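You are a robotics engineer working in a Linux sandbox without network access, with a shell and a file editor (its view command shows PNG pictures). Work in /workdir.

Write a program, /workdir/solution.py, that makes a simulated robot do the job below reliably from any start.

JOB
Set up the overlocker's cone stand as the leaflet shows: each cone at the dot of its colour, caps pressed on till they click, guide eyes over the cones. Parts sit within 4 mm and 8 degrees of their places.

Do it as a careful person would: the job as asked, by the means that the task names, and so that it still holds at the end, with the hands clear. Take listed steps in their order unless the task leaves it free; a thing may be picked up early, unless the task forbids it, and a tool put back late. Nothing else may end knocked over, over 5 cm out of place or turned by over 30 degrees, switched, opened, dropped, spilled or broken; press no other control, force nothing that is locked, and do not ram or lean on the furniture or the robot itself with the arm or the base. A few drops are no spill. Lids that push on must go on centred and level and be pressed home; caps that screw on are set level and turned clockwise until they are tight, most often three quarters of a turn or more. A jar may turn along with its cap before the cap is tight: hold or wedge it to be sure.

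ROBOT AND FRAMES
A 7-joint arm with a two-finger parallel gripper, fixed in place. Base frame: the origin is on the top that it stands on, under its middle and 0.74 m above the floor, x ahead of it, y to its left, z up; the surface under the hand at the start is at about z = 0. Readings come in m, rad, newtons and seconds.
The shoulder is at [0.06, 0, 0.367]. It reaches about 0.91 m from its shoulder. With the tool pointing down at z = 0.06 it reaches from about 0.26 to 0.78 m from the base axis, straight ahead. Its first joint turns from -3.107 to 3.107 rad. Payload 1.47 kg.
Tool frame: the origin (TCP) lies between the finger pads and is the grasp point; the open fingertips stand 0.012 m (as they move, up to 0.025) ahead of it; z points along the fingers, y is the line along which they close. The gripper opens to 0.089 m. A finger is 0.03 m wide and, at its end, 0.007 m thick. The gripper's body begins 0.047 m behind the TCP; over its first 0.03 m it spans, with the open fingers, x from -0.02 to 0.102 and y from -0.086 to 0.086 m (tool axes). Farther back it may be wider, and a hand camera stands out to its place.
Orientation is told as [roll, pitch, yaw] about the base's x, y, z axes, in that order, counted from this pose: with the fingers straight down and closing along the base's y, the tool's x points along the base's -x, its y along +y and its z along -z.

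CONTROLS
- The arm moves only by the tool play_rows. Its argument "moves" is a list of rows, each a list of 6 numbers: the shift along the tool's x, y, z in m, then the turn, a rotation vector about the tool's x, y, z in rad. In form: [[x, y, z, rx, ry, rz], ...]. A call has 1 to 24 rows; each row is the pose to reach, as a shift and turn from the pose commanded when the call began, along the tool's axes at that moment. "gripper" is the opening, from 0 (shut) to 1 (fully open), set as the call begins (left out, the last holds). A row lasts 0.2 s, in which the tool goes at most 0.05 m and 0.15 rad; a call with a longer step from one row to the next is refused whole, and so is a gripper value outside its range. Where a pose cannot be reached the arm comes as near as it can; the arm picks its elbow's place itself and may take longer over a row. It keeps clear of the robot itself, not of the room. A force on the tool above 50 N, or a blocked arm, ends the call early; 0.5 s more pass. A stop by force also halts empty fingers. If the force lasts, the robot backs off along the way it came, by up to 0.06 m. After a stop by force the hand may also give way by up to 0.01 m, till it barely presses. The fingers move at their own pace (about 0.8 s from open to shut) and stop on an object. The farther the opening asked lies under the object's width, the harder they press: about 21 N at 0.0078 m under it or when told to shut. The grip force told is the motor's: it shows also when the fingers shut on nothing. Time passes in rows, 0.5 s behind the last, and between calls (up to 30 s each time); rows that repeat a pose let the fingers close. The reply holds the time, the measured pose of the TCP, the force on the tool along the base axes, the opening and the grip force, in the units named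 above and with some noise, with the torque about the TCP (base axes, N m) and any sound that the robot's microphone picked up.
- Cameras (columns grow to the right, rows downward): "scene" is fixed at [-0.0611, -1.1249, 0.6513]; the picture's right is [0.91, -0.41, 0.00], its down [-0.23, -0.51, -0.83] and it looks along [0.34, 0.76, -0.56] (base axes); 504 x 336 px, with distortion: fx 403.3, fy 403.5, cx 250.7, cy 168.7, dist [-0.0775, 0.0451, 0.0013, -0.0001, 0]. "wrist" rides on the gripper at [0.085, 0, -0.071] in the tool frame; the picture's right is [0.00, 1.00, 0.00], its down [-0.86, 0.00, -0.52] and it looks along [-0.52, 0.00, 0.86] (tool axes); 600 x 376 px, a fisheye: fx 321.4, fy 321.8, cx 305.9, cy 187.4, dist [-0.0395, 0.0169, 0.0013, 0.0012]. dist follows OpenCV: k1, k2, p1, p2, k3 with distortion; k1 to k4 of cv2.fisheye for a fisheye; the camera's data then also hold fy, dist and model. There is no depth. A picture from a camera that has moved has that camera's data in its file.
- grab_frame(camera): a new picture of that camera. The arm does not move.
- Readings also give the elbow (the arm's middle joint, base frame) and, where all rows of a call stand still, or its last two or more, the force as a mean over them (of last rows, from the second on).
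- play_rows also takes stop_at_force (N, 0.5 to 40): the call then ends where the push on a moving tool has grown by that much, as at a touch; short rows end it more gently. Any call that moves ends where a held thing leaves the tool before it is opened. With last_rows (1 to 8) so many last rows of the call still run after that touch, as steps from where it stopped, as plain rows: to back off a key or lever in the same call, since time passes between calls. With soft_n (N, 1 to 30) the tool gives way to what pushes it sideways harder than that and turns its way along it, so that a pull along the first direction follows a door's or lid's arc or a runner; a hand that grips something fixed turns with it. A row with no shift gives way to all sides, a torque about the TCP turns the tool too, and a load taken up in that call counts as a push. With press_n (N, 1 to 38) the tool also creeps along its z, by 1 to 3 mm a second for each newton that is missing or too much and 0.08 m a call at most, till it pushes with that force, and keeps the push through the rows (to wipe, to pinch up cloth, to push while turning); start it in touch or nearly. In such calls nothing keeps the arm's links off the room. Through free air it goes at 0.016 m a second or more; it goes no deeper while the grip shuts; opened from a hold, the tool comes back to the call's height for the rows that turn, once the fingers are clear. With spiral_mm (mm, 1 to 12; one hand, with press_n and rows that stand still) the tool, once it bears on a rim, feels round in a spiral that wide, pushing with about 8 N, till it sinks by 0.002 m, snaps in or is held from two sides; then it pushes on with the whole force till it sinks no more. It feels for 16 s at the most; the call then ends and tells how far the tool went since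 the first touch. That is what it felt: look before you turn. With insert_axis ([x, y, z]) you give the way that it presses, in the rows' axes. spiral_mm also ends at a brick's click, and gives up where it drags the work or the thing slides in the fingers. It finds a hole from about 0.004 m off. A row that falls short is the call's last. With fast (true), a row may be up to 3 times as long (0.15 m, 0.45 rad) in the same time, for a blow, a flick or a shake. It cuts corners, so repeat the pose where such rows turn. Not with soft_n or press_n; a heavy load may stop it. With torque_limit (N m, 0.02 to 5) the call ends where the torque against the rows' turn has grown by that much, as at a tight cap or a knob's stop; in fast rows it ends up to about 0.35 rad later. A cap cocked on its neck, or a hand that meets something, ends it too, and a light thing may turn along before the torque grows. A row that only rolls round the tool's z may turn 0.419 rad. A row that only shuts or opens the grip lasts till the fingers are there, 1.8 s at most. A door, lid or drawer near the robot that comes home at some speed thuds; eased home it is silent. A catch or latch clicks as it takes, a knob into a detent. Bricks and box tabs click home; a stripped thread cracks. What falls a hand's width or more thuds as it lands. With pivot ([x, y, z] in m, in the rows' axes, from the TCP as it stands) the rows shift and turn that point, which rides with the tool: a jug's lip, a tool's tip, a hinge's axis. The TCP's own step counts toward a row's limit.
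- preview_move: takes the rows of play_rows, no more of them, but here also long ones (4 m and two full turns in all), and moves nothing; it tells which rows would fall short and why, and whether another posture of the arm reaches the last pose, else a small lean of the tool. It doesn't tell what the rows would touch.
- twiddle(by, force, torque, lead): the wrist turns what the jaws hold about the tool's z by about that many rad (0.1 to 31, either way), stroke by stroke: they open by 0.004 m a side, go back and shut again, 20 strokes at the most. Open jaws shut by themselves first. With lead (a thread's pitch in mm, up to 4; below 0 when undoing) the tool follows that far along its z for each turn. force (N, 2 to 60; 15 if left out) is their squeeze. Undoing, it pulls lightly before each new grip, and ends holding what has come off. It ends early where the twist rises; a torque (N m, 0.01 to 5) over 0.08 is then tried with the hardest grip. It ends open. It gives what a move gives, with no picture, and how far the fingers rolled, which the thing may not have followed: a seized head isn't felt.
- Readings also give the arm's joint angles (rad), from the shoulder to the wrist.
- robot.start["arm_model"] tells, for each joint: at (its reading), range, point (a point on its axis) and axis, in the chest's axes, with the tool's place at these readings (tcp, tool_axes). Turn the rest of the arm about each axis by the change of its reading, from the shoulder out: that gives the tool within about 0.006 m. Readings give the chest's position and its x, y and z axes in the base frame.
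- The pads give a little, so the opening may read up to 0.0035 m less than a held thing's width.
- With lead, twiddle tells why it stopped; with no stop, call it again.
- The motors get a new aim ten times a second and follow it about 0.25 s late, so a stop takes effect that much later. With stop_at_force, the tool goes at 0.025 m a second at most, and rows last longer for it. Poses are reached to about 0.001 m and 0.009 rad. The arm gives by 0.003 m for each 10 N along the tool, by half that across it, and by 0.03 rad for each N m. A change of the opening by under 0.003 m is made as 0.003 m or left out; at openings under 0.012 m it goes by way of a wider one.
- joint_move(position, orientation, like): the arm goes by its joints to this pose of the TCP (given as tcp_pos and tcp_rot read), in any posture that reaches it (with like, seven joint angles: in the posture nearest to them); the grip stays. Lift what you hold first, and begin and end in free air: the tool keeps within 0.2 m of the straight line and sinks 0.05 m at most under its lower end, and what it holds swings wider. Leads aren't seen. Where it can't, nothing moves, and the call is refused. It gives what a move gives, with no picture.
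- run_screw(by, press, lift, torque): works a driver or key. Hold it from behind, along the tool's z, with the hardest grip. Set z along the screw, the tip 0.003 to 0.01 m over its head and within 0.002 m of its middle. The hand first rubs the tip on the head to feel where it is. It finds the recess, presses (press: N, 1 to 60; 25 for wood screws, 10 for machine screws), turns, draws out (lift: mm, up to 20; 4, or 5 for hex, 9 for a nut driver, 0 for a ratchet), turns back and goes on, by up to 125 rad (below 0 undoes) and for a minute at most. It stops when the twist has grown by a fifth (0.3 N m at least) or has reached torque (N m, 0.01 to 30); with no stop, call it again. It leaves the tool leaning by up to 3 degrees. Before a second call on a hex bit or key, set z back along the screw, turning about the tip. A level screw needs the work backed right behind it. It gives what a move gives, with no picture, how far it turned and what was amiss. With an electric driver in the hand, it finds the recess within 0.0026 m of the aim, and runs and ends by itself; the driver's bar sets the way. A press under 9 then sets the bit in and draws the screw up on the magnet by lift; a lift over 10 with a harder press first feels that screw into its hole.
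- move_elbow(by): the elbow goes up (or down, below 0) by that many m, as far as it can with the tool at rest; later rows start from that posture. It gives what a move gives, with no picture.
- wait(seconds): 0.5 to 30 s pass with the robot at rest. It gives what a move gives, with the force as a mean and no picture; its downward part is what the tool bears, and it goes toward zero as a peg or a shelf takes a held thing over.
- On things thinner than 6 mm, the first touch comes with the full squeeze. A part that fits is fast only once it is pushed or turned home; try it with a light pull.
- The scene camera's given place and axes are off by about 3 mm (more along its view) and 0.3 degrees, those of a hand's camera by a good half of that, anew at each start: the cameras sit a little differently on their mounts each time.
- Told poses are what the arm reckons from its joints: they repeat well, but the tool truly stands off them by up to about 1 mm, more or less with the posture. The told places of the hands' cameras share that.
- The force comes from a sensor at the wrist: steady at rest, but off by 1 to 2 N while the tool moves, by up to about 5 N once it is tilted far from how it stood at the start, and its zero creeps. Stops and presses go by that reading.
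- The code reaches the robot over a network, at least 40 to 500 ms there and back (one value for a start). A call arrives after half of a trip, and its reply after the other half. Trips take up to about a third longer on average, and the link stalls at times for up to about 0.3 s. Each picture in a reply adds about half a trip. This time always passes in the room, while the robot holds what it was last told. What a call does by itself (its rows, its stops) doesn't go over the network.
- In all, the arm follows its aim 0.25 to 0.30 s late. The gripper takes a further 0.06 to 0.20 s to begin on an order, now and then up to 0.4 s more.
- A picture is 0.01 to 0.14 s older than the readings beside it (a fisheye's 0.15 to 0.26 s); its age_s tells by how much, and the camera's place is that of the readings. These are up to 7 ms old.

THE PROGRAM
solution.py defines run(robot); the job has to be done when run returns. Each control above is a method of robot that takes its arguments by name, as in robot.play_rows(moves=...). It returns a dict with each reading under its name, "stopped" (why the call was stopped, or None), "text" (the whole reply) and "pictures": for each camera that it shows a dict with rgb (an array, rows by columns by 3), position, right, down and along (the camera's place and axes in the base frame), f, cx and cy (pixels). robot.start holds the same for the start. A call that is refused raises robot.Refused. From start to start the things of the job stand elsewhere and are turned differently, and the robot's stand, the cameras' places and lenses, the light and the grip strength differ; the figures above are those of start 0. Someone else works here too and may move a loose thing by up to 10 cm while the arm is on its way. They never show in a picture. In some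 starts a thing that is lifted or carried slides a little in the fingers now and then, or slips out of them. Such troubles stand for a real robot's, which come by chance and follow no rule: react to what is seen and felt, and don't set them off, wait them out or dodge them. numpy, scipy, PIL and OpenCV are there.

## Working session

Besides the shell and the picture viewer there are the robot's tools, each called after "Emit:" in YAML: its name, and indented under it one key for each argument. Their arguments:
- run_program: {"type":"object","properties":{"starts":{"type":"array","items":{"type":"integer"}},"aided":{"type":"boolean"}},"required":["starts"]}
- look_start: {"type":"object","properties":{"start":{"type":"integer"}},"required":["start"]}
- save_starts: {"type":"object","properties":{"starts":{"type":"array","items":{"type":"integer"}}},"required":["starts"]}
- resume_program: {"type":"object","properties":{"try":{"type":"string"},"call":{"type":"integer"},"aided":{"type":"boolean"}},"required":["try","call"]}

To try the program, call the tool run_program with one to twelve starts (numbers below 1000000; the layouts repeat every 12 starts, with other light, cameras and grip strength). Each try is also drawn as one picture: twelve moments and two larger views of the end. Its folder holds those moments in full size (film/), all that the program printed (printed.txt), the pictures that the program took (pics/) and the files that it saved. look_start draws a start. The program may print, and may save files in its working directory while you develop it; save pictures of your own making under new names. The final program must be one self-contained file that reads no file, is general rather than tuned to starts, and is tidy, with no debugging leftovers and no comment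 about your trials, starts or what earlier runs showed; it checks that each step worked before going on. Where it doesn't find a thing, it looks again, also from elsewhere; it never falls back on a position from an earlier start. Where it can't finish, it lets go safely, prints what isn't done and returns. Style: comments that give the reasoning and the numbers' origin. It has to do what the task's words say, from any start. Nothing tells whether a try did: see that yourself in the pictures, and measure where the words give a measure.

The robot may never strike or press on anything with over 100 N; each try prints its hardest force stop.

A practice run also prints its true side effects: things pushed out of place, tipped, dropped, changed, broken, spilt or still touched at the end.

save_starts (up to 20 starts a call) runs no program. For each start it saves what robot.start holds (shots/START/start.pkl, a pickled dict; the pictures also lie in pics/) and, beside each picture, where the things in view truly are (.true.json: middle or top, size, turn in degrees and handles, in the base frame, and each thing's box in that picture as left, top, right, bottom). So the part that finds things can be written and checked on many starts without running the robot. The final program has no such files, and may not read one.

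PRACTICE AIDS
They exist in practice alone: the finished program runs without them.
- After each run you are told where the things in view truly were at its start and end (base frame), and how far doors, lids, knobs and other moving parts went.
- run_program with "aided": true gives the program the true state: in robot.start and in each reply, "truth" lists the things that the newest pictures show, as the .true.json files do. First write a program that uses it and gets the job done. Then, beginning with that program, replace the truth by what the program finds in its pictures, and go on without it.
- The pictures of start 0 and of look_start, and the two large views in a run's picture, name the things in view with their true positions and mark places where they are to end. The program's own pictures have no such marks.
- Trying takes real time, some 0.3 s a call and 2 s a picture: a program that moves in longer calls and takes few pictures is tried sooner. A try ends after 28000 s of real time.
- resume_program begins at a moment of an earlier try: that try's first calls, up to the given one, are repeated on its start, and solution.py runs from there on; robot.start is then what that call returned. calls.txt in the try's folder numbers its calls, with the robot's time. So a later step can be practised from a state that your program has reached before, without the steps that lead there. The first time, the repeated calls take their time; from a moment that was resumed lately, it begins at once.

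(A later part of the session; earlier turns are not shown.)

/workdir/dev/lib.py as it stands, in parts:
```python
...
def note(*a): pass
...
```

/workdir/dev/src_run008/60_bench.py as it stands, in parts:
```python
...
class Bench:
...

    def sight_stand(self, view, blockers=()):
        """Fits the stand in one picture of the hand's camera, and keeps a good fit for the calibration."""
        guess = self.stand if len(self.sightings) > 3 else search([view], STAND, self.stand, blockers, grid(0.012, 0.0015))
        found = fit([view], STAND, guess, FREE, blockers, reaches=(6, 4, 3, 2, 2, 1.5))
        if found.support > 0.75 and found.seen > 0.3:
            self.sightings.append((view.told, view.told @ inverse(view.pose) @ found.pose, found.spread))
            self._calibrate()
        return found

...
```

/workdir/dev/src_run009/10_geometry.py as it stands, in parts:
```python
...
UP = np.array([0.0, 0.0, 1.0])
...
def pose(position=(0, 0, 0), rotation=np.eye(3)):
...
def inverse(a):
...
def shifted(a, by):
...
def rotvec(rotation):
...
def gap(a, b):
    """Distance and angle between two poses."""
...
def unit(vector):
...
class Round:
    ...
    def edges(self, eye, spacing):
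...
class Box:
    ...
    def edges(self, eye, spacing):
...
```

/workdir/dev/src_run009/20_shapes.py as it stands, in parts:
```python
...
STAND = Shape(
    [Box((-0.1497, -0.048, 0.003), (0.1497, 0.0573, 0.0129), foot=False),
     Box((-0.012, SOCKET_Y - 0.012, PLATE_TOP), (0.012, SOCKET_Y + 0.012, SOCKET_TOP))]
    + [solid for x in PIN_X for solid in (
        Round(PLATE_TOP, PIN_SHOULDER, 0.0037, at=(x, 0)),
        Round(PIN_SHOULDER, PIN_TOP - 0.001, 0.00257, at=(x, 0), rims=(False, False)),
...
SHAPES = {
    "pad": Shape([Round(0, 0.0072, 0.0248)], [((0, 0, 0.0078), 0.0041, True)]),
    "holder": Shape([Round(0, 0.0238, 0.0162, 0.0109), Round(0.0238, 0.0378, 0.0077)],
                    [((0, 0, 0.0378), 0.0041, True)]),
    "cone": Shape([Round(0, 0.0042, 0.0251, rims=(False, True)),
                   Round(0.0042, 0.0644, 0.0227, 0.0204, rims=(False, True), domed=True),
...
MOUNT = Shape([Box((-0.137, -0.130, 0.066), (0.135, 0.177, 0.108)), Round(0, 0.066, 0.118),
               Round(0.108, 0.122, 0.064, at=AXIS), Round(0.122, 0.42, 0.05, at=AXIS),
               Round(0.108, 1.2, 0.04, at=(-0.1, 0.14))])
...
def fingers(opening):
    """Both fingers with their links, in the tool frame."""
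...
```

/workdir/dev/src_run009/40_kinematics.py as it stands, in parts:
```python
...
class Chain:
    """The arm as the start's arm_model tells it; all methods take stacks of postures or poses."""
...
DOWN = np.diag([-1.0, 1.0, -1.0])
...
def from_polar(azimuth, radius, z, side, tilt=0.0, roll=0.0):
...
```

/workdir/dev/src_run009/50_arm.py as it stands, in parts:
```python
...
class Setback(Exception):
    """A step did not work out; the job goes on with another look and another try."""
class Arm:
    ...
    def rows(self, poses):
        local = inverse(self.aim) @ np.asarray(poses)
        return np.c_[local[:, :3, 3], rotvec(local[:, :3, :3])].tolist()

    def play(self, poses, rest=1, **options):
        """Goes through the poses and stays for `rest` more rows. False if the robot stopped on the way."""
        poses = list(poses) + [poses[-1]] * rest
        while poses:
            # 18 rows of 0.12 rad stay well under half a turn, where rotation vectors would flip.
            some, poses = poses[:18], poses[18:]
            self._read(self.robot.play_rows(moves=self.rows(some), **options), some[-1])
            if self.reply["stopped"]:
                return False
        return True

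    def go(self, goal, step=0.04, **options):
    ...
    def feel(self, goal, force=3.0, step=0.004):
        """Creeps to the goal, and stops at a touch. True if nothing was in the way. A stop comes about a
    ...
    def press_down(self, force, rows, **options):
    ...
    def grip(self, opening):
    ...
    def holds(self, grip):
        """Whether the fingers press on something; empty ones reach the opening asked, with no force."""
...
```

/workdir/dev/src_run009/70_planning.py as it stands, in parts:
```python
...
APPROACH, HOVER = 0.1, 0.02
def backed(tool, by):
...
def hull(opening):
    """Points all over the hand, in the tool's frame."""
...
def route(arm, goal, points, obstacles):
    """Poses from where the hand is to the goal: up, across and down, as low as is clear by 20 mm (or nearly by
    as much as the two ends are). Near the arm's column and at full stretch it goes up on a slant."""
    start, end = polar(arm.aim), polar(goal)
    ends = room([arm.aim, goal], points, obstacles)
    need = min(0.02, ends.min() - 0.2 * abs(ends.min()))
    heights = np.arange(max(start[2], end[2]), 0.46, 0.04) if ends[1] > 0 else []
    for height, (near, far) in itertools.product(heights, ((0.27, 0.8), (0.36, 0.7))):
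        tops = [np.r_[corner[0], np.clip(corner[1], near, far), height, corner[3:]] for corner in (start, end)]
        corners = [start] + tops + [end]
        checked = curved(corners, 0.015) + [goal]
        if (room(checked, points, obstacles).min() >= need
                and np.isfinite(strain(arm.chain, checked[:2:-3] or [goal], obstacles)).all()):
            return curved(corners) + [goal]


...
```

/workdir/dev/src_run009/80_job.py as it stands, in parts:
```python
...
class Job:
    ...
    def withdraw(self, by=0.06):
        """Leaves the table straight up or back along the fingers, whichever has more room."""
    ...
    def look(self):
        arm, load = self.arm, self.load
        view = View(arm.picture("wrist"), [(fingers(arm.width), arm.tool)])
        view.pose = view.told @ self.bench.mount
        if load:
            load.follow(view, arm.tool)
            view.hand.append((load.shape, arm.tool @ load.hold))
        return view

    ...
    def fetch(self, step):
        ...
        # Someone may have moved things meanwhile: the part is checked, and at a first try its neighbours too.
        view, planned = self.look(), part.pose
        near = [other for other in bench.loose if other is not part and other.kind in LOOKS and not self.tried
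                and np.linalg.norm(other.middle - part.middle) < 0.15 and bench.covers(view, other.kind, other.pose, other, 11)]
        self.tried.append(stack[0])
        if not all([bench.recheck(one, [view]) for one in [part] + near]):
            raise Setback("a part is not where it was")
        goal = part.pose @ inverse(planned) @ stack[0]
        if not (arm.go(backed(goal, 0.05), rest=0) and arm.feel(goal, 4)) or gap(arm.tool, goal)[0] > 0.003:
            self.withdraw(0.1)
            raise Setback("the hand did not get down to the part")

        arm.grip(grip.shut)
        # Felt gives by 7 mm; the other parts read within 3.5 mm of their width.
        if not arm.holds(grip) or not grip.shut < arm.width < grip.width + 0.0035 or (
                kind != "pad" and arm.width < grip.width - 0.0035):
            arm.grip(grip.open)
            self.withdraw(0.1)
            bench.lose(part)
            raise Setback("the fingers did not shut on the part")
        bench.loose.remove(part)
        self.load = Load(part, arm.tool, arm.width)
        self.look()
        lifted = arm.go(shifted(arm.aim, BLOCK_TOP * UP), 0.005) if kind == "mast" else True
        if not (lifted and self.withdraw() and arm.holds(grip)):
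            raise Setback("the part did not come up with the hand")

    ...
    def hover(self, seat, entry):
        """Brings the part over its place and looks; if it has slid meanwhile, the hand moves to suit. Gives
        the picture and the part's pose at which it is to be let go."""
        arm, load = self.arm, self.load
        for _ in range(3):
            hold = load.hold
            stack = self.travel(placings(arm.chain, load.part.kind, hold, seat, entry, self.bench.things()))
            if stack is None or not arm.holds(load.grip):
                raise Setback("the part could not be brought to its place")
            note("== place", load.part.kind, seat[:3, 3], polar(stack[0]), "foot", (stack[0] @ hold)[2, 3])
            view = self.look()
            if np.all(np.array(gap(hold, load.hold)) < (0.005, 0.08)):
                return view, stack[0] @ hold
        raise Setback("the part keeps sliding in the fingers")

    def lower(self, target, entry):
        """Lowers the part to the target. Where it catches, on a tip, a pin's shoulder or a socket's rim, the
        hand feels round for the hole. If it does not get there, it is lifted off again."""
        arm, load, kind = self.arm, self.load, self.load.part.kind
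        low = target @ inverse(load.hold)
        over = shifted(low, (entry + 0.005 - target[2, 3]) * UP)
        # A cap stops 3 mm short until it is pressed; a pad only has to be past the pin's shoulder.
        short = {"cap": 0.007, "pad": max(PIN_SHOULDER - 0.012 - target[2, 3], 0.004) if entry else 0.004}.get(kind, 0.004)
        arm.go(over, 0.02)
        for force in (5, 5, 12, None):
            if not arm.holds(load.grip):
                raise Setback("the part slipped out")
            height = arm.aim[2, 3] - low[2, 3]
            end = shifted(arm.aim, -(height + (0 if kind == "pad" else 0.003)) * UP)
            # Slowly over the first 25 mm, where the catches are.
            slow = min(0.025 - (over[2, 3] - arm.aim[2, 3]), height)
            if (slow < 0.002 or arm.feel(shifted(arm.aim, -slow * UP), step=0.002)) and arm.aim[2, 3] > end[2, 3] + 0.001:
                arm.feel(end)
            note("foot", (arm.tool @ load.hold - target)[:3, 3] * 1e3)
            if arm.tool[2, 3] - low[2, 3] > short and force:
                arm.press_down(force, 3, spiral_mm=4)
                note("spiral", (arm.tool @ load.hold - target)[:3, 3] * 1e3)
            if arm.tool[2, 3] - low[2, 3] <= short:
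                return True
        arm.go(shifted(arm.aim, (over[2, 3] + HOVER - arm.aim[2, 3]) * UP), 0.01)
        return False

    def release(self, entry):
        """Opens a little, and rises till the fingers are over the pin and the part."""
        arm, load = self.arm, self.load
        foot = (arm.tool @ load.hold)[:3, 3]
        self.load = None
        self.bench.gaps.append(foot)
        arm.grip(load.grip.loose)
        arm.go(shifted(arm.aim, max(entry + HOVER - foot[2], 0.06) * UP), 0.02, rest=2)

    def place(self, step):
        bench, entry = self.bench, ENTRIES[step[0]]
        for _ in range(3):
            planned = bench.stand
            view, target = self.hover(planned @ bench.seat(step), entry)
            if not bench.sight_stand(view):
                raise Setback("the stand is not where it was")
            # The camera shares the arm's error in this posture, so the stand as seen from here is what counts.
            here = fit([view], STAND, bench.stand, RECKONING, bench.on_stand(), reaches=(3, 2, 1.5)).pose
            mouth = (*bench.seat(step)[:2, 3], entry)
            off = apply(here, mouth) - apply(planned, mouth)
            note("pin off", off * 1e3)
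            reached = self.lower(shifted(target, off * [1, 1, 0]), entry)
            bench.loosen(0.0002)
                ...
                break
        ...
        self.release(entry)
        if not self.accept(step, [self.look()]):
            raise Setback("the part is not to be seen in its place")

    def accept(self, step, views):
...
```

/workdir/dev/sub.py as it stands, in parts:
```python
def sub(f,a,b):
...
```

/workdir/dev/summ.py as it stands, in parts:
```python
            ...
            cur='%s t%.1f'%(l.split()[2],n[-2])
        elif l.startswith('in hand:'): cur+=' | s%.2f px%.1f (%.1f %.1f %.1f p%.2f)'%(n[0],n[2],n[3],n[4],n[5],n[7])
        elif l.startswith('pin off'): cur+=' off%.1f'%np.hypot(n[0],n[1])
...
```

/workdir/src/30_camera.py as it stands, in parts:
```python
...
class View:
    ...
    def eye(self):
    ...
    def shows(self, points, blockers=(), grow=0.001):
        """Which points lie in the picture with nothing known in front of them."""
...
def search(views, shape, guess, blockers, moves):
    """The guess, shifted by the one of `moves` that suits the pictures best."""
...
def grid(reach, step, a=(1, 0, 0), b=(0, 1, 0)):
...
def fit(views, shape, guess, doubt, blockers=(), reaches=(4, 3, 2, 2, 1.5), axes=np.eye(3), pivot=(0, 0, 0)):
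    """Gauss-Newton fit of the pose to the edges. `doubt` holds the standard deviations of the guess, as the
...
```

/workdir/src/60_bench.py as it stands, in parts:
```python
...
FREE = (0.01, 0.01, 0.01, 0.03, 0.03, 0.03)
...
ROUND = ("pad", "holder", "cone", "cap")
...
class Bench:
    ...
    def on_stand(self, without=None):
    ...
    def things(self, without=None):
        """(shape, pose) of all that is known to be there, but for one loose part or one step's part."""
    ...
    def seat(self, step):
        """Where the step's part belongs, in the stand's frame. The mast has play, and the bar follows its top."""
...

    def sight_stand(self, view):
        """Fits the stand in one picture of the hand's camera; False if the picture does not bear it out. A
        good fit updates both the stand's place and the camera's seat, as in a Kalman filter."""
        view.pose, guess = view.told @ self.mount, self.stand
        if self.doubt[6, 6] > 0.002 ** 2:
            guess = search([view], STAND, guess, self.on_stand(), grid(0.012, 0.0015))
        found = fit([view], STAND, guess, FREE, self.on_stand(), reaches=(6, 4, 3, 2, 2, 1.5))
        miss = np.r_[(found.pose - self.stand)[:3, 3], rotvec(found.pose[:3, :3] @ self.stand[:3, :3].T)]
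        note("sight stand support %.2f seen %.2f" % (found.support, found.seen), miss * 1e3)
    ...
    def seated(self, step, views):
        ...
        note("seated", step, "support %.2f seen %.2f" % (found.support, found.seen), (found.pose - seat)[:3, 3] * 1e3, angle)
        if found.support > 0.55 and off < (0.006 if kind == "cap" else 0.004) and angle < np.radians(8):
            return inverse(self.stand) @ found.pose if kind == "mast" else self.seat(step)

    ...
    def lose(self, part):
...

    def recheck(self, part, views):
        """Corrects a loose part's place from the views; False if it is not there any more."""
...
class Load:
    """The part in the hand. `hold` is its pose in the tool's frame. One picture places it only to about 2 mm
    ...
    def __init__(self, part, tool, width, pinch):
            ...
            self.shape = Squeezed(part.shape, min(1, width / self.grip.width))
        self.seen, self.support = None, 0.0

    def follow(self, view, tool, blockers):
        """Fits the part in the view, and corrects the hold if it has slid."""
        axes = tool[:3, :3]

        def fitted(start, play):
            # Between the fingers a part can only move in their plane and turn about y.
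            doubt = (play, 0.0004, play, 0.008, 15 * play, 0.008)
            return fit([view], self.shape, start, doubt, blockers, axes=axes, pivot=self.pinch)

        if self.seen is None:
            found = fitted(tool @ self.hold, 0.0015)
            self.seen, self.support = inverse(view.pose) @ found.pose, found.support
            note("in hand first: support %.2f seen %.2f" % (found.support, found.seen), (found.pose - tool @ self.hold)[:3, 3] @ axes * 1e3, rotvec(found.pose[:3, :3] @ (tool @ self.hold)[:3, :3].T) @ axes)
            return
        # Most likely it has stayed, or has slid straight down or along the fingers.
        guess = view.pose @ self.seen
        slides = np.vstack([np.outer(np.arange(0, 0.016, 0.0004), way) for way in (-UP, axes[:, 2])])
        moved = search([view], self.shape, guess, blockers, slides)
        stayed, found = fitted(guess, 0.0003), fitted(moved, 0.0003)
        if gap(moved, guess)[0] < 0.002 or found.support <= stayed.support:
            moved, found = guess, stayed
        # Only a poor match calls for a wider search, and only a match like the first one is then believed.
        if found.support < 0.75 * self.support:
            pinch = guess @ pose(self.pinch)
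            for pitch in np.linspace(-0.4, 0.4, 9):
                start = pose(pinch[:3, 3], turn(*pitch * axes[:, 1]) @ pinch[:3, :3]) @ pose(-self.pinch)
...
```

```bash
cd /workdir/dev && python3 - <<'E'
from sub import sub
s=open('/workdir/src/60_bench.py').read()
i=s.index('    def follow(self, view, tool, blockers):')
s=s[:i]+'''    def follow(self, view, tool, blockers):
        """Fits the part in the view, and corrects the hold if it has slid, straight down or along the fingers."""
        axes = tool[:3, :3]

        def fitted(start, play):
            # Between the fingers a part can only move in their plane and turn about y.
            doubt = (play, 0.0004, play, 0.008, 15 * play, 0.008)
            return fit([view], self.shape, start, doubt, blockers, axes=axes, pivot=self.pinch)

        if self.seen is None:
            found = fitted(tool @ self.hold, 0.0015)
            self.seen = inverse(view.pose) @ found.pose
            note("in hand first: support %.2f seen %.2f" % (found.support, found.seen), (found.pose - tool @ self.hold)[:3, 3] @ axes * 1e3, rotvec(found.pose[:3, :3] @ (tool @ self.hold)[:3, :3].T) @ axes)
            return
        guess = view.pose @ self.seen
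        slides = np.vstack([np.outer(np.arange(0, 0.018, 0.0004), way) for way in (-UP, axes[:, 2])])
        moved = search([view], self.shape, guess, blockers, slides)
        note("in hand: support %.2f stay %.2f loose %.2f" % (fitted(moved, 0.0003).support, fitted(guess, 0.0003).support, fitted(moved, 0.003).support), (moved - guess)[:3, 3] @ axes * 1e3)
        # Light and background alone move the outline by up to 2 mm.
        if gap(moved, guess)[0] > 0.002 and fitted(moved, 0.0003).support > fitted(guess, 0.0003).support:
            self.hold = inverse(tool) @ moved @ inverse(guess) @ tool @ self.hold
            self.seen = inverse(view.pose) @ moved


'''
s=s.replace("self.seen, self.support = None, 0.0","self.seen = None")
open('/workdir/src/60_bench.py','w').write(s)

sub('60_bench.py','''        view.pose, guess = view.told @ self.mount, self.stand
        if self.doubt[6, 6] > 0.002 ** 2:
            guess = search([view], STAND, guess, self.on_stand(), grid(0.012, 0.0015))
        found = fit([view], STAND, guess, FREE, self.on_stand(), reaches=(6, 4, 3, 2, 2, 1.5))
''','''        view.pose, blockers = view.told @ self.mount, self.on_stand() + list(blockers)
        found = fit([view], STAND, self.stand, FREE, blockers, reaches=(6, 4, 3, 2, 2, 1.5))
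        if found.support < 0.85 or self.doubt[6, 6] > 0.002 ** 2:
            guess = search([view], STAND, self.stand, blockers, grid(0.012, 0.0015))
            found = max(found, fit([view], STAND, guess, FREE, blockers, reaches=(6, 4, 3, 2, 2, 1.5)),
                        key=lambda one: one.support)
''')
sub('60_bench.py','def sight_stand(self, view):','def sight_stand(self, view, blockers=()):')
sub('60_bench.py','''        if found.support > 0.55 and off < (0.006 if kind == "cap" else 0.004) and angle < np.radians(8):
''','''        # Black on dark felt, half of a holder's outline may not show; with no holder, a tenth of it finds edges.
        shown = found.support > (0.33 if kind == "holder" else 0.53)
        if shown and off < (0.006 if kind == "cap" else 0.004) and angle < np.radians(8):
''')

sub('50_arm.py','''        local = inverse(self.aim) @ np.asarray(poses)
        return np.c_[local[:, :3, 3], rotvec(local[:, :3, :3])].tolist()
''','''        local = inverse(self.aim) @ np.asarray(poses)
        spins = rotvec(local[:, :3, :3])
        # Past half a turn a rotation vector flips; the one that goes on the same way round is wanted.
        for before, spin in zip(spins, spins[1:]):
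            if np.linalg.norm(spin - before) > np.pi:
                spin -= 2 * np.pi * unit(spin)
        return np.c_[local[:, :3, 3], spins].tolist()
''')
sub('50_arm.py','''            # 18 rows of 0.12 rad stay well under half a turn, where rotation vectors would flip.
''','''            # 18 rows of 0.12 rad stay well under half a turn, near which rotation vectors are touchy.
''')
sub('70_planning.py','''((0.27, 0.8), (0.36, 0.7))''','''((0.27, 0.8), (0.36, 0.65), (0.42, 0.52))''')

s=open('/workdir/src/80_job.py').read()
i=s.index('    def lower(self, target, entry):'); j=s.index('    def release(self, entry):')
s=s[:i]+'''    def peck(self, low):
        """Taps about the place until the part sinks, each time where the hole is now likeliest. The mast has
        play and is held far from its foot, so it would follow a spiral rather than slide under it."""
        arm, hold = self.arm, self.load.hold
        level, spots = arm.tool[2, 3], grid(0.004, 0.0002)
        # The aim is good to about 1.2 mm, and the holes have 0.4 mm of play.
        chance = np.exp(-(spots ** 2).sum(1) / (2 * 0.0012 ** 2))
        for _ in range(40):
            missed = (arm.tool @ hold - low @ hold)[:3, 3] * [1, 1, 0]
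            note("peck", missed * 1e3, (arm.tool[2, 3] - level) * 1e3)
            chance *= 1 - 0.9 * np.exp(-((spots - missed) ** 2).sum(1) / (2 * 0.0004 ** 2))
            above = shifted(low, spots[chance.argmax()] + (level + 0.002 - low[2, 3]) * UP)
            arm.play([shifted(arm.aim, 0.002 * UP), above])
            arm.feel(shifted(above, -0.006 * UP), step=0.0015)
            if arm.tool[2, 3] < level - 0.0025 or not arm.holds(self.load.grip):
                return True
        return False

    def lower(self, target, entry):
        """Lowers the part to the target. Where it catches, on a tip, a pin's shoulder or a socket's rim, the
        hand feels round for the hole. If it does not get there, it is lifted off again."""
        arm, load, kind = self.arm, self.load, self.load.part.kind
        low = target @ inverse(load.hold)
        over = shifted(low, (entry + 0.012 - target[2, 3]) * UP)
        # A part may have slid some millimetres unseen, and a cap stops 3 mm short until it is pressed: so a
        # touch this near the target, and well past the entry, is the seat.
        near = np.clip(entry - target[2, 3] - 0.007, 0.007, 0.012)
        arm.go(over, 0.02)
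        for attempt in range(6):
            if not arm.holds(load.grip):
                raise Setback("the part slipped out")
            end = shifted(arm.aim, (low[2, 3] - (0 if kind == "pad" else 0.004) - arm.aim[2, 3]) * UP)
            # Slowly as far as 24 mm past the entry, where the catches are.
            slow = min(0.036 - (over[2, 3] - arm.aim[2, 3]), arm.aim[2, 3] - end[2, 3])
            if (slow < 0.002 or arm.feel(shifted(arm.aim, -slow * UP), step=0.002)) and arm.aim[2, 3] > end[2, 3] + 0.001:
                arm.feel(end)
            note("foot", (arm.tool @ load.hold - target)[:3, 3] * 1e3)
            if arm.tool[2, 3] - low[2, 3] <= near:
                return True
            # A stop comes late, and the catch may have given way meanwhile.
            level = arm.tool[2, 3]
            arm.feel(shifted(arm.aim, -0.005 * UP), step=0.001)
            if arm.tool[2, 3] < level - 0.003:
                continue
            if kind in ROUND and attempt < 3:
                arm.press_down(5, 3, spiral_mm=4)
                note("spiral", (arm.tool @ load.hold - target)[:3, 3] * 1e3)
                if arm.tool[2, 3] - low[2, 3] <= near:
                    return True
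            elif not self.peck(low):
                break
        arm.go(shifted(arm.aim, (over[2, 3] + HOVER - arm.aim[2, 3]) * UP), 0.01)
        return False

'''+s[j:]
open('/workdir/src/80_job.py','w').write(s)
sub('80_job.py','load.follow(view, arm.tool)','load.follow(view, arm.tool, self.bench.things())')
sub('80_job.py','self.load = Load(part, arm.tool, arm.width)','self.load = Load(part, arm.tool, arm.width, (grip.floor + grip.depth) * UP)')
sub('80_job.py','''        if not (arm.go(backed(goal, 0.05), rest=0) and arm.feel(goal, 4)) or gap(arm.tool, goal)[0] > 0.003:
''','''        # A last look just before the fingertips pass the part's top; from there on the hand feels its way.
        if arm.go(backed(goal, 0.05)) and not bench.shows(part, self.look()):
            self.withdraw()
            bench.lose(part)
            raise Setback("the part is not where it was")
        if not arm.feel(goal, 4) or gap(arm.tool, goal)[0] > 0.003:
''')
sub('60_bench.py','''    def recheck(self, part, views):''','''    def shows(self, part, view):
        """Whether the outline of a loose part is where it should be."""
        found = fit([view], part.shape, part.pose, (0.001, 0.001, 0.001, 0.008, 0.008, 0.008), self.things(part))
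        note("   shows", part.kind, "support %.2f seen %.2f" % (found.support, found.seen), (found.pose - part.pose)[:3, 3] * 1e3)
        return found.support > 0.45 and gap(found.pose, part.pose)[0] < 0.004

    def recheck(self, part, views):''')
sub('80_job.py','''        if not self.accept(step, [self.look()]):
''','''        view = self.look()
        bench.sight_stand(view, [(SHAPES[step[0]], bench.stand @ bench.seat(step))])
        if not self.accept(step, [view]):
''')
sub('/workdir/dev/summ.py',"""cur+=' | s%.2f px%.1f (%.1f %.1f %.1f p%.2f)'%(n[0],n[2],n[3],n[4],n[5],n[7])""","""cur+=' |%.2f/%.2f/%.2f'%tuple(n[:3])+(' SL(%.1f %.1f)'%(n[3],n[5]) if np.hypot(n[3],n[5])>2 else '')
        elif l.startswith('   shows'): cur+=' sh%.2f'%n[0]
        elif l.startswith('peck'): cur+='.'""")
E
./build.sh; python3 - <<'E'
import sys; sys.path.insert(0,'/workdir/dev')
from lib import *
st=pickle.load(open('/workdir/shots/1/start.pkl','rb'))
class A: pass
a=A(); a.chain=Chain(st); a.aim=pose([0.7357, 0.1928, 0.1637],Rotation.from_euler('xyz',[-0.003, -0.002, -2.881]).as_matrix()@DOWN)
for g in ([0.2782,0.45,0.36,-0.0164,0,0],[0.1996,0.4727,0.3225,-1.7113,-0.3809,0]):
    t=time.time(); p=route(a,from_polar(*g),hull(0.057),[(MOUNT,np.eye(4))]); print(p is not None and len(p),time.time()-t)
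E
```

```text
 1558 10293 82245 solution.py
13 0.04720568656921387
22 0.053041696548461914
```

Emit:
run_program:
  starts: [4,5,6,7]
  aided: true

```text
start 4: the program ran to its end; ended at 1043 s after 599 calls; force stops 0; side effects: none; picture: runs/010_start4/film.png
truly, at the start (base frame, m): felt pad middle [0.282, -0.131, 0.004], turned -91.0 degrees; cone holder middle [0.182, -0.158, 0.019], turned -54.0 degrees; thread cone middle [0.412, -0.531, 0.038], turned -93.0 degrees; felt pad middle [0.323, -0.554, 0.004], turned -102.0 degrees; cone holder middle [0.157, -0.525, 0.019], turned -72.0 degrees; thread cone middle [0.494, -0.628, 0.038], turned -79.0 degrees; felt pad middle [0.274, -0.039, 0.004], turned -119.0 degrees; cone holder middle [0.163, -0.035, 0.019], turned -98.0 degrees; thread cone middle [0.398, -0.152, 0.038], turned -87.0 degrees; felt pad middle [0.275, -0.692, 0.004], turned -68.0 degrees; cone holder middle [0.162, -0.59, 0.019], turned -73.0 degrees; thread cone middle [0.43, -0.05, 0.038], turned -68.0 degrees; mast middle [0.112, -0.742, 0.106], turned -94.0 degrees; thread guide bar middle [0.184, -0.356, 0.009], turned -95.0 degrees; cone cap middle [0.183, 0.077, 0.01], turned -81.0 degrees; cone cap middle [0.362, -0.07, 0.01], turned -106.0 degrees
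truly, at the end (base frame, m): felt pad middle [0.298, -0.24, 0.018], turned -75.0 degrees; thread cone middle [0.3, -0.24, 0.06], turned -77.0 degrees; felt pad middle [0.299, -0.312, 0.018], turned -116.0 degrees; thread cone middle [0.3, -0.311, 0.06], turned -108.0 degrees; felt pad middle [0.301, -0.456, 0.018], turned -160.0 degrees; thread cone middle [0.301, -0.383, 0.06], turned -116.0 degrees; felt pad middle [0.3, -0.383, 0.018], turned -35.0 degrees; thread cone middle [0.301, -0.456, 0.06], turned -114.0 degrees; mast middle [0.342, -0.464, 0.019], turned 125.0 degrees; thread guide bar middle [0.334, -0.337, 0.076], turned -91.0 degrees; cone cap middle [0.301, -0.456, 0.109], turned -171.0 degrees; cone cap middle [0.299, -0.24, 0.109], turned -136.0 degrees; cone cap middle [0.3, -0.384, 0.109], turned -152.0 degrees; cone cap middle [0.299, -0.312, 0.109], turned -172.0 degrees; stand base middle [0.305, -0.348, 0.058], turned -90.0 degrees; leaflet middle [0.576, -0.331, 0.133], turned -85.0 degrees
bar: the part is not to be seen in its place
bar: no bar is to be seen where the hand can take it
bar: no bar is to be seen where the hand can take it
bar: no bar is to be seen where the hand can take it
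bar: no bar is to be seen where the hand can take it
bar: no bar is to be seen where the hand can take it
Giving up: bar failed 6 times
Not done: bar

start 5: the program ran to its end; ended at 821 s after 410 calls; force stops 0; side effects: none; picture: runs/010_start5/film.png
truly, at the start (base frame, m): felt pad middle [0.59, 0.292, 0.004], turned -145.0 degrees; cone holder middle [0.515, 0.345, 0.019], turned -121.0 degrees; thread cone middle [0.341, -0.093, 0.038], turned -136.0 degrees; felt pad middle [0.25, 0.035, 0.004], turned -142.0 degrees; cone holder middle [0.224, 0.166, 0.019], turned -123.0 degrees; thread cone middle [0.295, -0.158, 0.038], turned -165.0 degrees; felt pad middle [0.638, 0.391, 0.004], turned -134.0 degrees; cone holder middle [0.492, 0.46, 0.019], turned -159.0 degrees; thread cone middle [0.695, 0.17, 0.038], turned -106.0 degrees; felt pad middle [0.232, -0.048, 0.004], turned -130.0 degrees; cone holder middle [0.157, -0.064, 0.019], turned -126.0 degrees; thread cone middle [0.749, 0.257, 0.038], turned -118.0 degrees; mast middle [0.224, -0.211, 0.106], turned -149.0 degrees; thread guide bar middle [0.374, 0.258, 0.009], turned -132.0 degrees; cone cap middle [0.583, 0.467, 0.01], turned -153.0 degrees; cone cap middle [0.74, 0.464, 0.01], turned -122.0 degrees
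truly, at the end (base frame, m): thread cone middle [0.536, 0.184, 0.06], turned -106.0 degrees; thread cone middle [0.485, 0.133, 0.06], turned -120.0 degrees; thread cone middle [0.434, 0.082, 0.06], turned -107.0 degrees; thread cone middle [0.383, 0.032, 0.06], turned -43.0 degrees; mast middle [0.488, 0.077, 0.114], turned -45.0 degrees; thread guide bar middle [0.474, 0.092, 0.209], turned -135.0 degrees; cone cap middle [0.433, 0.082, 0.109], turned 178.0 degrees; cone cap middle [0.383, 0.031, 0.109], turned -77.0 degrees; cone cap middle [0.484, 0.132, 0.109], turned -116.0 degrees; cone cap middle [0.535, 0.183, 0.109], turned -133.0 degrees; stand base middle [0.462, 0.103, 0.058], turned -135.0 degrees; leaflet middle [0.617, -0.133, 0.133], turned -142.0 degrees
Not done: mast

start 6: the program ran to its end; ended at 747 s after 445 calls; force stops 0; side effects: none; picture: runs/010_start6/film.png
truly, at the start (base frame, m): felt pad middle [0.364, -0.073, 0.004], turned -37.0 degrees; cone holder middle [0.253, -0.066, 0.019], turned -16.0 degrees; thread cone middle [0.734, -0.203, 0.038], turned -64.0 degrees; felt pad middle [0.647, -0.287, 0.004], turned -72.0 degrees; cone holder middle [0.565, -0.387, 0.019], turned -48.0 degrees; thread cone middle [0.824, -0.29, 0.038], turned -78.0 degrees; felt pad middle [0.386, 0.079, 0.004], turned -34.0 degrees; cone holder middle [0.28, 0.016, 0.019], turned -45.0 degrees; thread cone middle [0.486, 0.104, 0.038], turned -45.0 degrees; felt pad middle [0.734, -0.313, 0.004], turned -46.0 degrees; cone holder middle [0.679, -0.356, 0.019], turned -26.0 degrees; thread cone middle [0.435, 0.227, 0.038], turned -10.0 degrees; mast middle [0.716, -0.493, 0.106], turned -80.0 degrees; thread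 guide bar middle [0.462, -0.253, 0.009], turned -37.0 degrees; cone cap middle [0.16, -0.08, 0.01], turned -54.0 degrees; cone cap middle [0.205, 0.118, 0.01], turned -67.0 degrees
truly, at the end (base frame, m): felt pad middle [0.453, -0.03, 0.018], turned -78.0 degrees; thread cone middle [0.454, -0.031, 0.06], turned -49.0 degrees; felt pad middle [0.555, -0.132, 0.018], turned -56.0 degrees; cone holder middle [0.555, -0.133, 0.041], turned -25.0 degrees; thread cone middle [0.504, -0.082, 0.06], turned -108.0 degrees; felt pad middle [0.504, -0.081, 0.018], turned -65.0 degrees; thread cone middle [0.488, 0.109, 0.038], turned -44.0 degrees; felt pad middle [0.606, -0.183, 0.018], turned -57.0 degrees; thread cone middle [0.607, -0.183, 0.06], turned -55.0 degrees; mast middle [0.559, -0.077, 0.114], turned 45.0 degrees; thread guide bar middle [0.545, -0.092, 0.209], turned -45.0 degrees; cone cap middle [0.504, -0.081, 0.109], turned -39.0 degrees; cone cap middle [0.555, -0.132, 0.109], turned -126.0 degrees; cone cap middle [0.606, -0.183, 0.109], turned -74.0 degrees; cone cap middle [0.453, -0.03, 0.109], turned -81.0 degrees; stand base middle [0.533, -0.103, 0.058], turned -45.0 degrees
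holder on pin 1: the fingers did not shut on the part
cone on pin 3: the part did not come up with the hand
Not done: mast

start 7: the program ran to its end; ended at 798 s after 410 calls; force stops 0; side effects: none; picture: runs/010_start7/film.png
truly, at the start (base frame, m): felt pad middle [0.321, -0.033, 0.004], turned -26.0 degrees; cone holder middle [0.249, -0.064, 0.019], turned -75.0 degrees; thread cone middle [0.73, -0.192, 0.038], turned -63.0 degrees; felt pad middle [0.656, -0.26, 0.004], turned -50.0 degrees; cone holder middle [0.544, -0.331, 0.019], turned -16.0 degrees; thread cone middle [0.819, -0.287, 0.038], turned -68.0 degrees; felt pad middle [0.328, 0.082, 0.004], turned -25.0 degrees; cone holder middle [0.25, 0.047, 0.019], turned -66.0 degrees; thread cone middle [0.423, 0.11, 0.038], turned -51.0 degrees; felt pad middle [0.767, -0.362, 0.004], turned -18.0 degrees; cone holder middle [0.628, -0.349, 0.019], turned -73.0 degrees; thread cone middle [0.408, 0.202, 0.038], turned -45.0 degrees; mast middle [0.728, -0.454, 0.106], turned -81.0 degrees; thread guide bar middle [0.442, -0.192, 0.009], turned -50.0 degrees; cone cap middle [0.208, -0.008, 0.01], turned -47.0 degrees; cone cap middle [0.356, 0.162, 0.01], turned -55.0 degrees
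truly, at the end (base frame, m): felt pad middle [0.453, -0.03, 0.018], turned -11.0 degrees; thread cone middle [0.454, -0.03, 0.06], turned -48.0 degrees; felt pad middle [0.503, -0.081, 0.018], turned -50.0 degrees; thread cone middle [0.503, -0.081, 0.06], turned -70.0 degrees; felt pad middle [0.605, -0.183, 0.018], turned -26.0 degrees; thread cone middle [0.555, -0.133, 0.06], turned -81.0 degrees; felt pad middle [0.554, -0.132, 0.018], turned -43.0 degrees; thread cone middle [0.606, -0.184, 0.06], turned -93.0 degrees; mast middle [0.559, -0.077, 0.114], turned -135.0 degrees; thread guide bar middle [0.544, -0.092, 0.209], turned -46.0 degrees; cone cap middle [0.504, -0.081, 0.109], turned -62.0 degrees; cone cap middle [0.453, -0.03, 0.109], turned -84.0 degrees; cone cap middle [0.605, -0.183, 0.109], turned -120.0 degrees; cone cap middle [0.554, -0.132, 0.109], turned -106.0 degrees; stand base middle [0.532, -0.103, 0.058], turned -45.0 degrees; leaflet middle [0.748, 0.03, 0.133], turned -50.0 degrees
Not done: cone on pin 2, mast
```

```bash
cd /workdir; python3 dev/summ.py 010 | cut -c1-150; grep -h "^seated ('mast\|^seated ('cone', 1" runs/010_start[567]/log.txt | cut -c1-120
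```

```text
# 010_start4
pad t0.2 sh0.89 |0.81/0.81/0.79 off0.6 F51 S(-0.4,-1.2,44) F44 S(-0.4,-1.0,4) seat0.99
pad t0.0 sh0.94 |0.74/0.74/0.73 off0.2 F47 S(-2.3,1.1,-7) seat1.00
pad t-0.2 sh0.85 |0.84/0.82/0.84 off0.3 F50 S(-1.0,-0.0,-1) seat1.00
pad t0.3 sh0.83 |0.74/0.74/0.69 off1.0 F69 F55 S(-1.0,-0.4,48) F48 S(-1.1,-0.5,26) F24........................................ |0.25/0.60/0.36 off3.0 
holder t0.5 sh0.87 |0.96/0.96/0.96 off1.0 F75 F-1 seat0.83
holder t0.0 sh0.91 |0.93/0.93/0.93 off1.1 F-1 seat0.71
holder t-0.0 sh0.87 |0.89/0.89/0.89 off0.4 F76 F-1 seat0.72
holder t0.7 sh0.86 |0.98/0.98/0.96 off0.9 F-0 seat0.89
cone t0.0 sh0.92 |0.95/0.95/0.87 off0.7 F-0 seat0.91
cone t-0.3 sh0.92 |0.97/0.97/0.96 off1.1 F0 seat0.94
cone t0.0 sh0.89 |0.89/0.89/0.88 off0.2 F-1 seat0.93
cone t0.0 sh0.93 |0.89/0.89/0.88 off0.5 F-1 seat0.90
cap t-0.0 sh0.85 |0.87/0.87/0.89 off0.4 F15 S(-0.0,-0.4,1) seat0.82 top1.4 P14:-0.3:1
cap t0.2 sh0.92 |0.87/0.87/0.85 off0.6 F14 S(-0.4,-0.6,1) seat0.76 top1.4 P14:0.9:0 P26:-0.4:1
cap t0.5 sh0.94 |0.95/0.95/0.94 off0.7 F16 S(-0.3,-1.1,1) seat0.79 top1.4 P14:0.9:0 P26:-0.3:1
cap t0.7 sh0.91 |1.00/1.00/1.00 off0.7 F14 F1 seat0.88 top1.5 P14:1.0:0 P26:-0.2:1
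mast t-0.2 sh0.89 |0.94/0.93/0.96 SL(-0.0 9.2) |0.90/0.90/0.92 SL(-0.0 17.6) |0.74/0.80/0.83 SL(-0.0 17.6) off0.9 F5 seat0.62
bar t0.0 sh0.78 |0.85/0.84/0.83 off0.3 F-4 seat0.16 !! seat0.24 !! seat0.23 !! seat0.22 !! seat0.24 !! seat0.25 !!
# 010_start5
pad t0.0 sh0.88 |0.86/0.86/0.88 off0.6 F46 S(-0.2,-0.2,-7) seat0.91
pad t0.5 sh0.82 |0.80/0.80/0.79 off1.0 F60 S(-0.6,-0.4,-12) seat0.87
pad t0.5 sh0.80 |0.81/0.80/0.81 off0.9 F60 S(0.1,-0.1,-3) seat0.95
pad t0.0 sh0.83 |0.84/0.84/0.88 off0.2 F48 S(-0.6,-0.2,1) seat0.88
holder t-0.0 sh0.88 |0.97/0.97/0.98 off0.5 F-1 seat0.77
holder t0.3 sh0.92 |0.99/0.99/0.99 off0.1 F2 seat0.78
holder t0.7 sh0.79 |0.98/0.98/0.99 off1.0 F-1 seat0.68
holder t0.0 sh0.95 |0.97/0.97/0.97 off0.7 F37 F2 seat0.66
cone t0.2 sh0.92 |0.91/0.91/0.89 off0.7 F0 seat0.89
cone t0.2 sh0.93 |0.88/0.88/0.88 off0.4 F-0 seat0.86
cone t0.0 sh0.90 |0.94/0.94/0.93 off0.6 F-1 seat0.85
cone t-0.2 sh0.93 |0.86/0.86/0.90 off0.9 F0 seat0.95
cap t-0.2 sh0.94 |0.81/0.81/0.78 off1.1 F15 S(-0.5,-0.5,1) seat0.93 top1.4 P14:0.9:0 P26:-0.2:1
cap t-0.3 sh0.92 |0.85/0.82/0.97 off0.4 F14 F1 seat0.91 top1.5 P14:-0.1:1
cap t-0.0 sh0.88 |1.00/1.00/1.00 off0.3 F14 S(0.0,-0.2,1) seat0.81 top1.4 P14:0.8:0 P26:-0.3:1
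cap t-0.7 sh0.97 |0.94/0.94/0.92 off0.7 F1 seat0.89 top1.3 P14:-0.5:1
mast t0.2 sh0.91 |0.84/0.90/0.84 SL(0.7 3.5) off0.6 F0 seat0.87
bar t0.0 sh0.90 |1.00/0.99/0.99 off0.3 F-0 seat0.90 seat0.75 seat0.82 seat0.82 seat0.82 seat0.92 seat0.78 seat0.82 seat0.94 seat0.00 seat0.81
# 010_start6
pad t-0.0 sh0.80 |0.64/0.64/0.66 off0.4 F46 S(-0.4,0.8,-8) seat1.00
pad t-0.0 sh0.85 |0.77/0.72/0.77 off0.4 F48 S(0.6,0.6,-7) seat0.99
pad t0.0 sh0.88 |0.65/0.67/0.77 off0.2 F49 S(0.6,0.7,-7) seat0.98
pad t-0.2 sh0.77 |0.69/0.68/0.69 off0.9 F52 S(0.2,0.9,1) seat1.00
holder t0.3 sh0.84 !! seat0.10
holder t0.2 sh0.82 |0.93/0.93/0.93 off1.3 F75 F33 F28 F14 F-1 seat0.74
holder t0.5 sh0.84 |0.95/0.95/0.95 off1.0 F-1 seat0.76
holder t0.0 sh0.81 |0.89/0.89/0.89 off0.4 F-1 seat0.60
holder t-0.2 sh0.80 |0.74/0.74/0.75 off1.1 F76 F0 seat0.56
cone t0.0 sh0.87 |0.73/0.73/0.73 off0.5 F-1 seat0.88
cone t-0.7 sh0.98 |0.89/0.89/0.90 off0.3 F-1 seat0.70
cone t0.0 sh0.90 !! seat0.72
cone t0.0 sh0.92 |0.86/0.86/0.90 off0.5 F-1 seat0.86
cap t0.2 sh0.92 |0.89/0.89/0.91 off0.7 F1 seat0.78 top1.3 P14:0.9:0 P26:-0.4:1
cap t0.7 sh0.73 |0.91/0.91/0.92 off1.3 F15 S(0.6,0.4,1) seat0.73 top1.1 P14:0.7:0 P26:-0.4:1
cap t0.5 sh0.90 |0.96/0.96/0.97 off1.1 F15 S(-0.1,0.7,1) seat0.71 top1.1 P14:0.6:0 P26:-0.4:1
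cap t-0.0 sh0.84 |0.78/0.78/0.86 off1.2 F16 S(-1.2,1.5,1) seat0.71 top1.3 P14:-0.2:1
mast t-0.8 sh0.91 |1.00/0.75/1.00 off1.3 F29 F-0 seat0.79
bar t-0.0 sh0.94 |0.69/0.81/0.83 off0.6 F-0 seat0.91 seat0.77 seat0.79 seat0.84 seat0.80 seat0.86 seat0.92 seat0.88 seat0.83 seat0.47 seat0.61
# 010_start7
pad t0.2 sh0.86 |0.80/0.80/0.64 off1.2 F51 S(-0.5,0.8,-4) seat0.99
pad t0.0 sh0.74 |0.72/0.72/0.73 off0.6 F42 F-0 seat1.00
pad t-0.5 sh0.83 |0.90/0.92/0.86 off0.5 F58 S(0.4,0.4,18) F18 S(-1.8,1.5,-10) seat1.00
pad t0.2 sh0.86 |0.71/0.71/0.78 off1.1 F49 S(0.3,0.7,-7) seat0.97
holder t0.5 sh0.81 |0.99/0.99/0.99 off1.7 F76 S(0.1,0.6,7) seat0.71
holder t0.0 sh0.76 |0.88/0.88/0.88 off0.5 F-0 seat0.40
holder t0.0 sh0.77 |0.87/0.87/0.87 off0.4 F-1 seat0.56
holder t0.5 sh0.83 |0.85/0.85/0.85 off1.3 F-1 seat0.65
cone t0.0 sh0.84 |0.76/0.76/0.78 off0.6 F-1 seat0.86
cone t-0.5 sh0.83 |0.83/0.84/0.83 off0.6 F-0 seat0.72
cone t-0.0 sh0.89 |0.75/0.75/0.83 off0.1 F-0 seat0.85
cone t0.0 sh0.90 |0.82/0.53/0.86 SL(0.0 3.2) off0.9 F0 seat0.88
cap t0.0 sh0.85 |0.90/0.90/0.90 off0.4 F14 F1 seat0.73 top1.3 P14:0.8:0 P26:-0.4:1
cap t0.7 sh0.82 |0.93/0.93/0.95 off1.2 F1 seat0.73 top1.3 P14:-0.4:1
cap t0.2 sh0.89 |0.87/0.87/0.87 off0.8 F1 seat0.78 top1.1 P14:0.6:0 P26:-0.4:1
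cap t0.3 sh0.91 |0.93/0.93/0.93 off0.4 F15 S(-0.2,0.4,1) seat0.76 top1.2 P14:0.7:0 P26:-0.5:1
mast t-0.8 sh0.91 |1.00/0.50/1.00 off1.8 F30.. F-0 seat0.64
bar t-0.0 sh0.88 |0.84/0.84/0.84 off0.4 F-0 seat0.89 seat0.76 seat0.84 seat0.66 seat0.82 seat0.86 seat0.90 seat0.83 seat0.82 seat0.49 seat0.64
seated ('cone', 1) support 0.86 seen 0.89 [2.0785 0.7971 0.9315] 0.010942979010863142
seated ('mast', None) support 0.87 seen 0.83 [0.5835 0.5744 0.3658] 0.007254623246026628
seated ('cone', 1) support 0.82 seen 0.49 [0.4027 0.4687 0.6498] 0.018744637511154665
seated ('mast', None) support 0.00 seen 0.00 [0. 0. 0.] 0.0
seated ('cone', 1) support 0.70 seen 0.94 [-0.7391  1.3844  1.4549] 0.04943699088317221
seated ('mast', None) support 0.79 seen 1.00 [ 0.0209  0.1104 -0.435 ] 0.0031425482289015863
seated ('cone', 1) support 0.79 seen 0.65 [-3.3447  0.7216  0.1817] 0.04199727541413673
seated ('mast', None) support 0.47 seen 0.26 [ 0.2005 -0.1184  0.0017] 0.00586504659828196
seated ('cone', 1) support 0.72 seen 0.87 [ 0.3591  0.0068 -1.1031] 0.004954269611719594
seated ('mast', None) support 0.64 seen 1.00 [-0.0524 -0.0593  0.0812] 0.005519800855089752
seated ('cone', 1) support 0.84 seen 0.65 [-2.9502  2.3782 -1.3398] 0.04238464805900283
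seated ('mast', None) support 0.49 seen 0.39 [ 0.6608 -0.0294  0.0127] 0.026954872449784256
```

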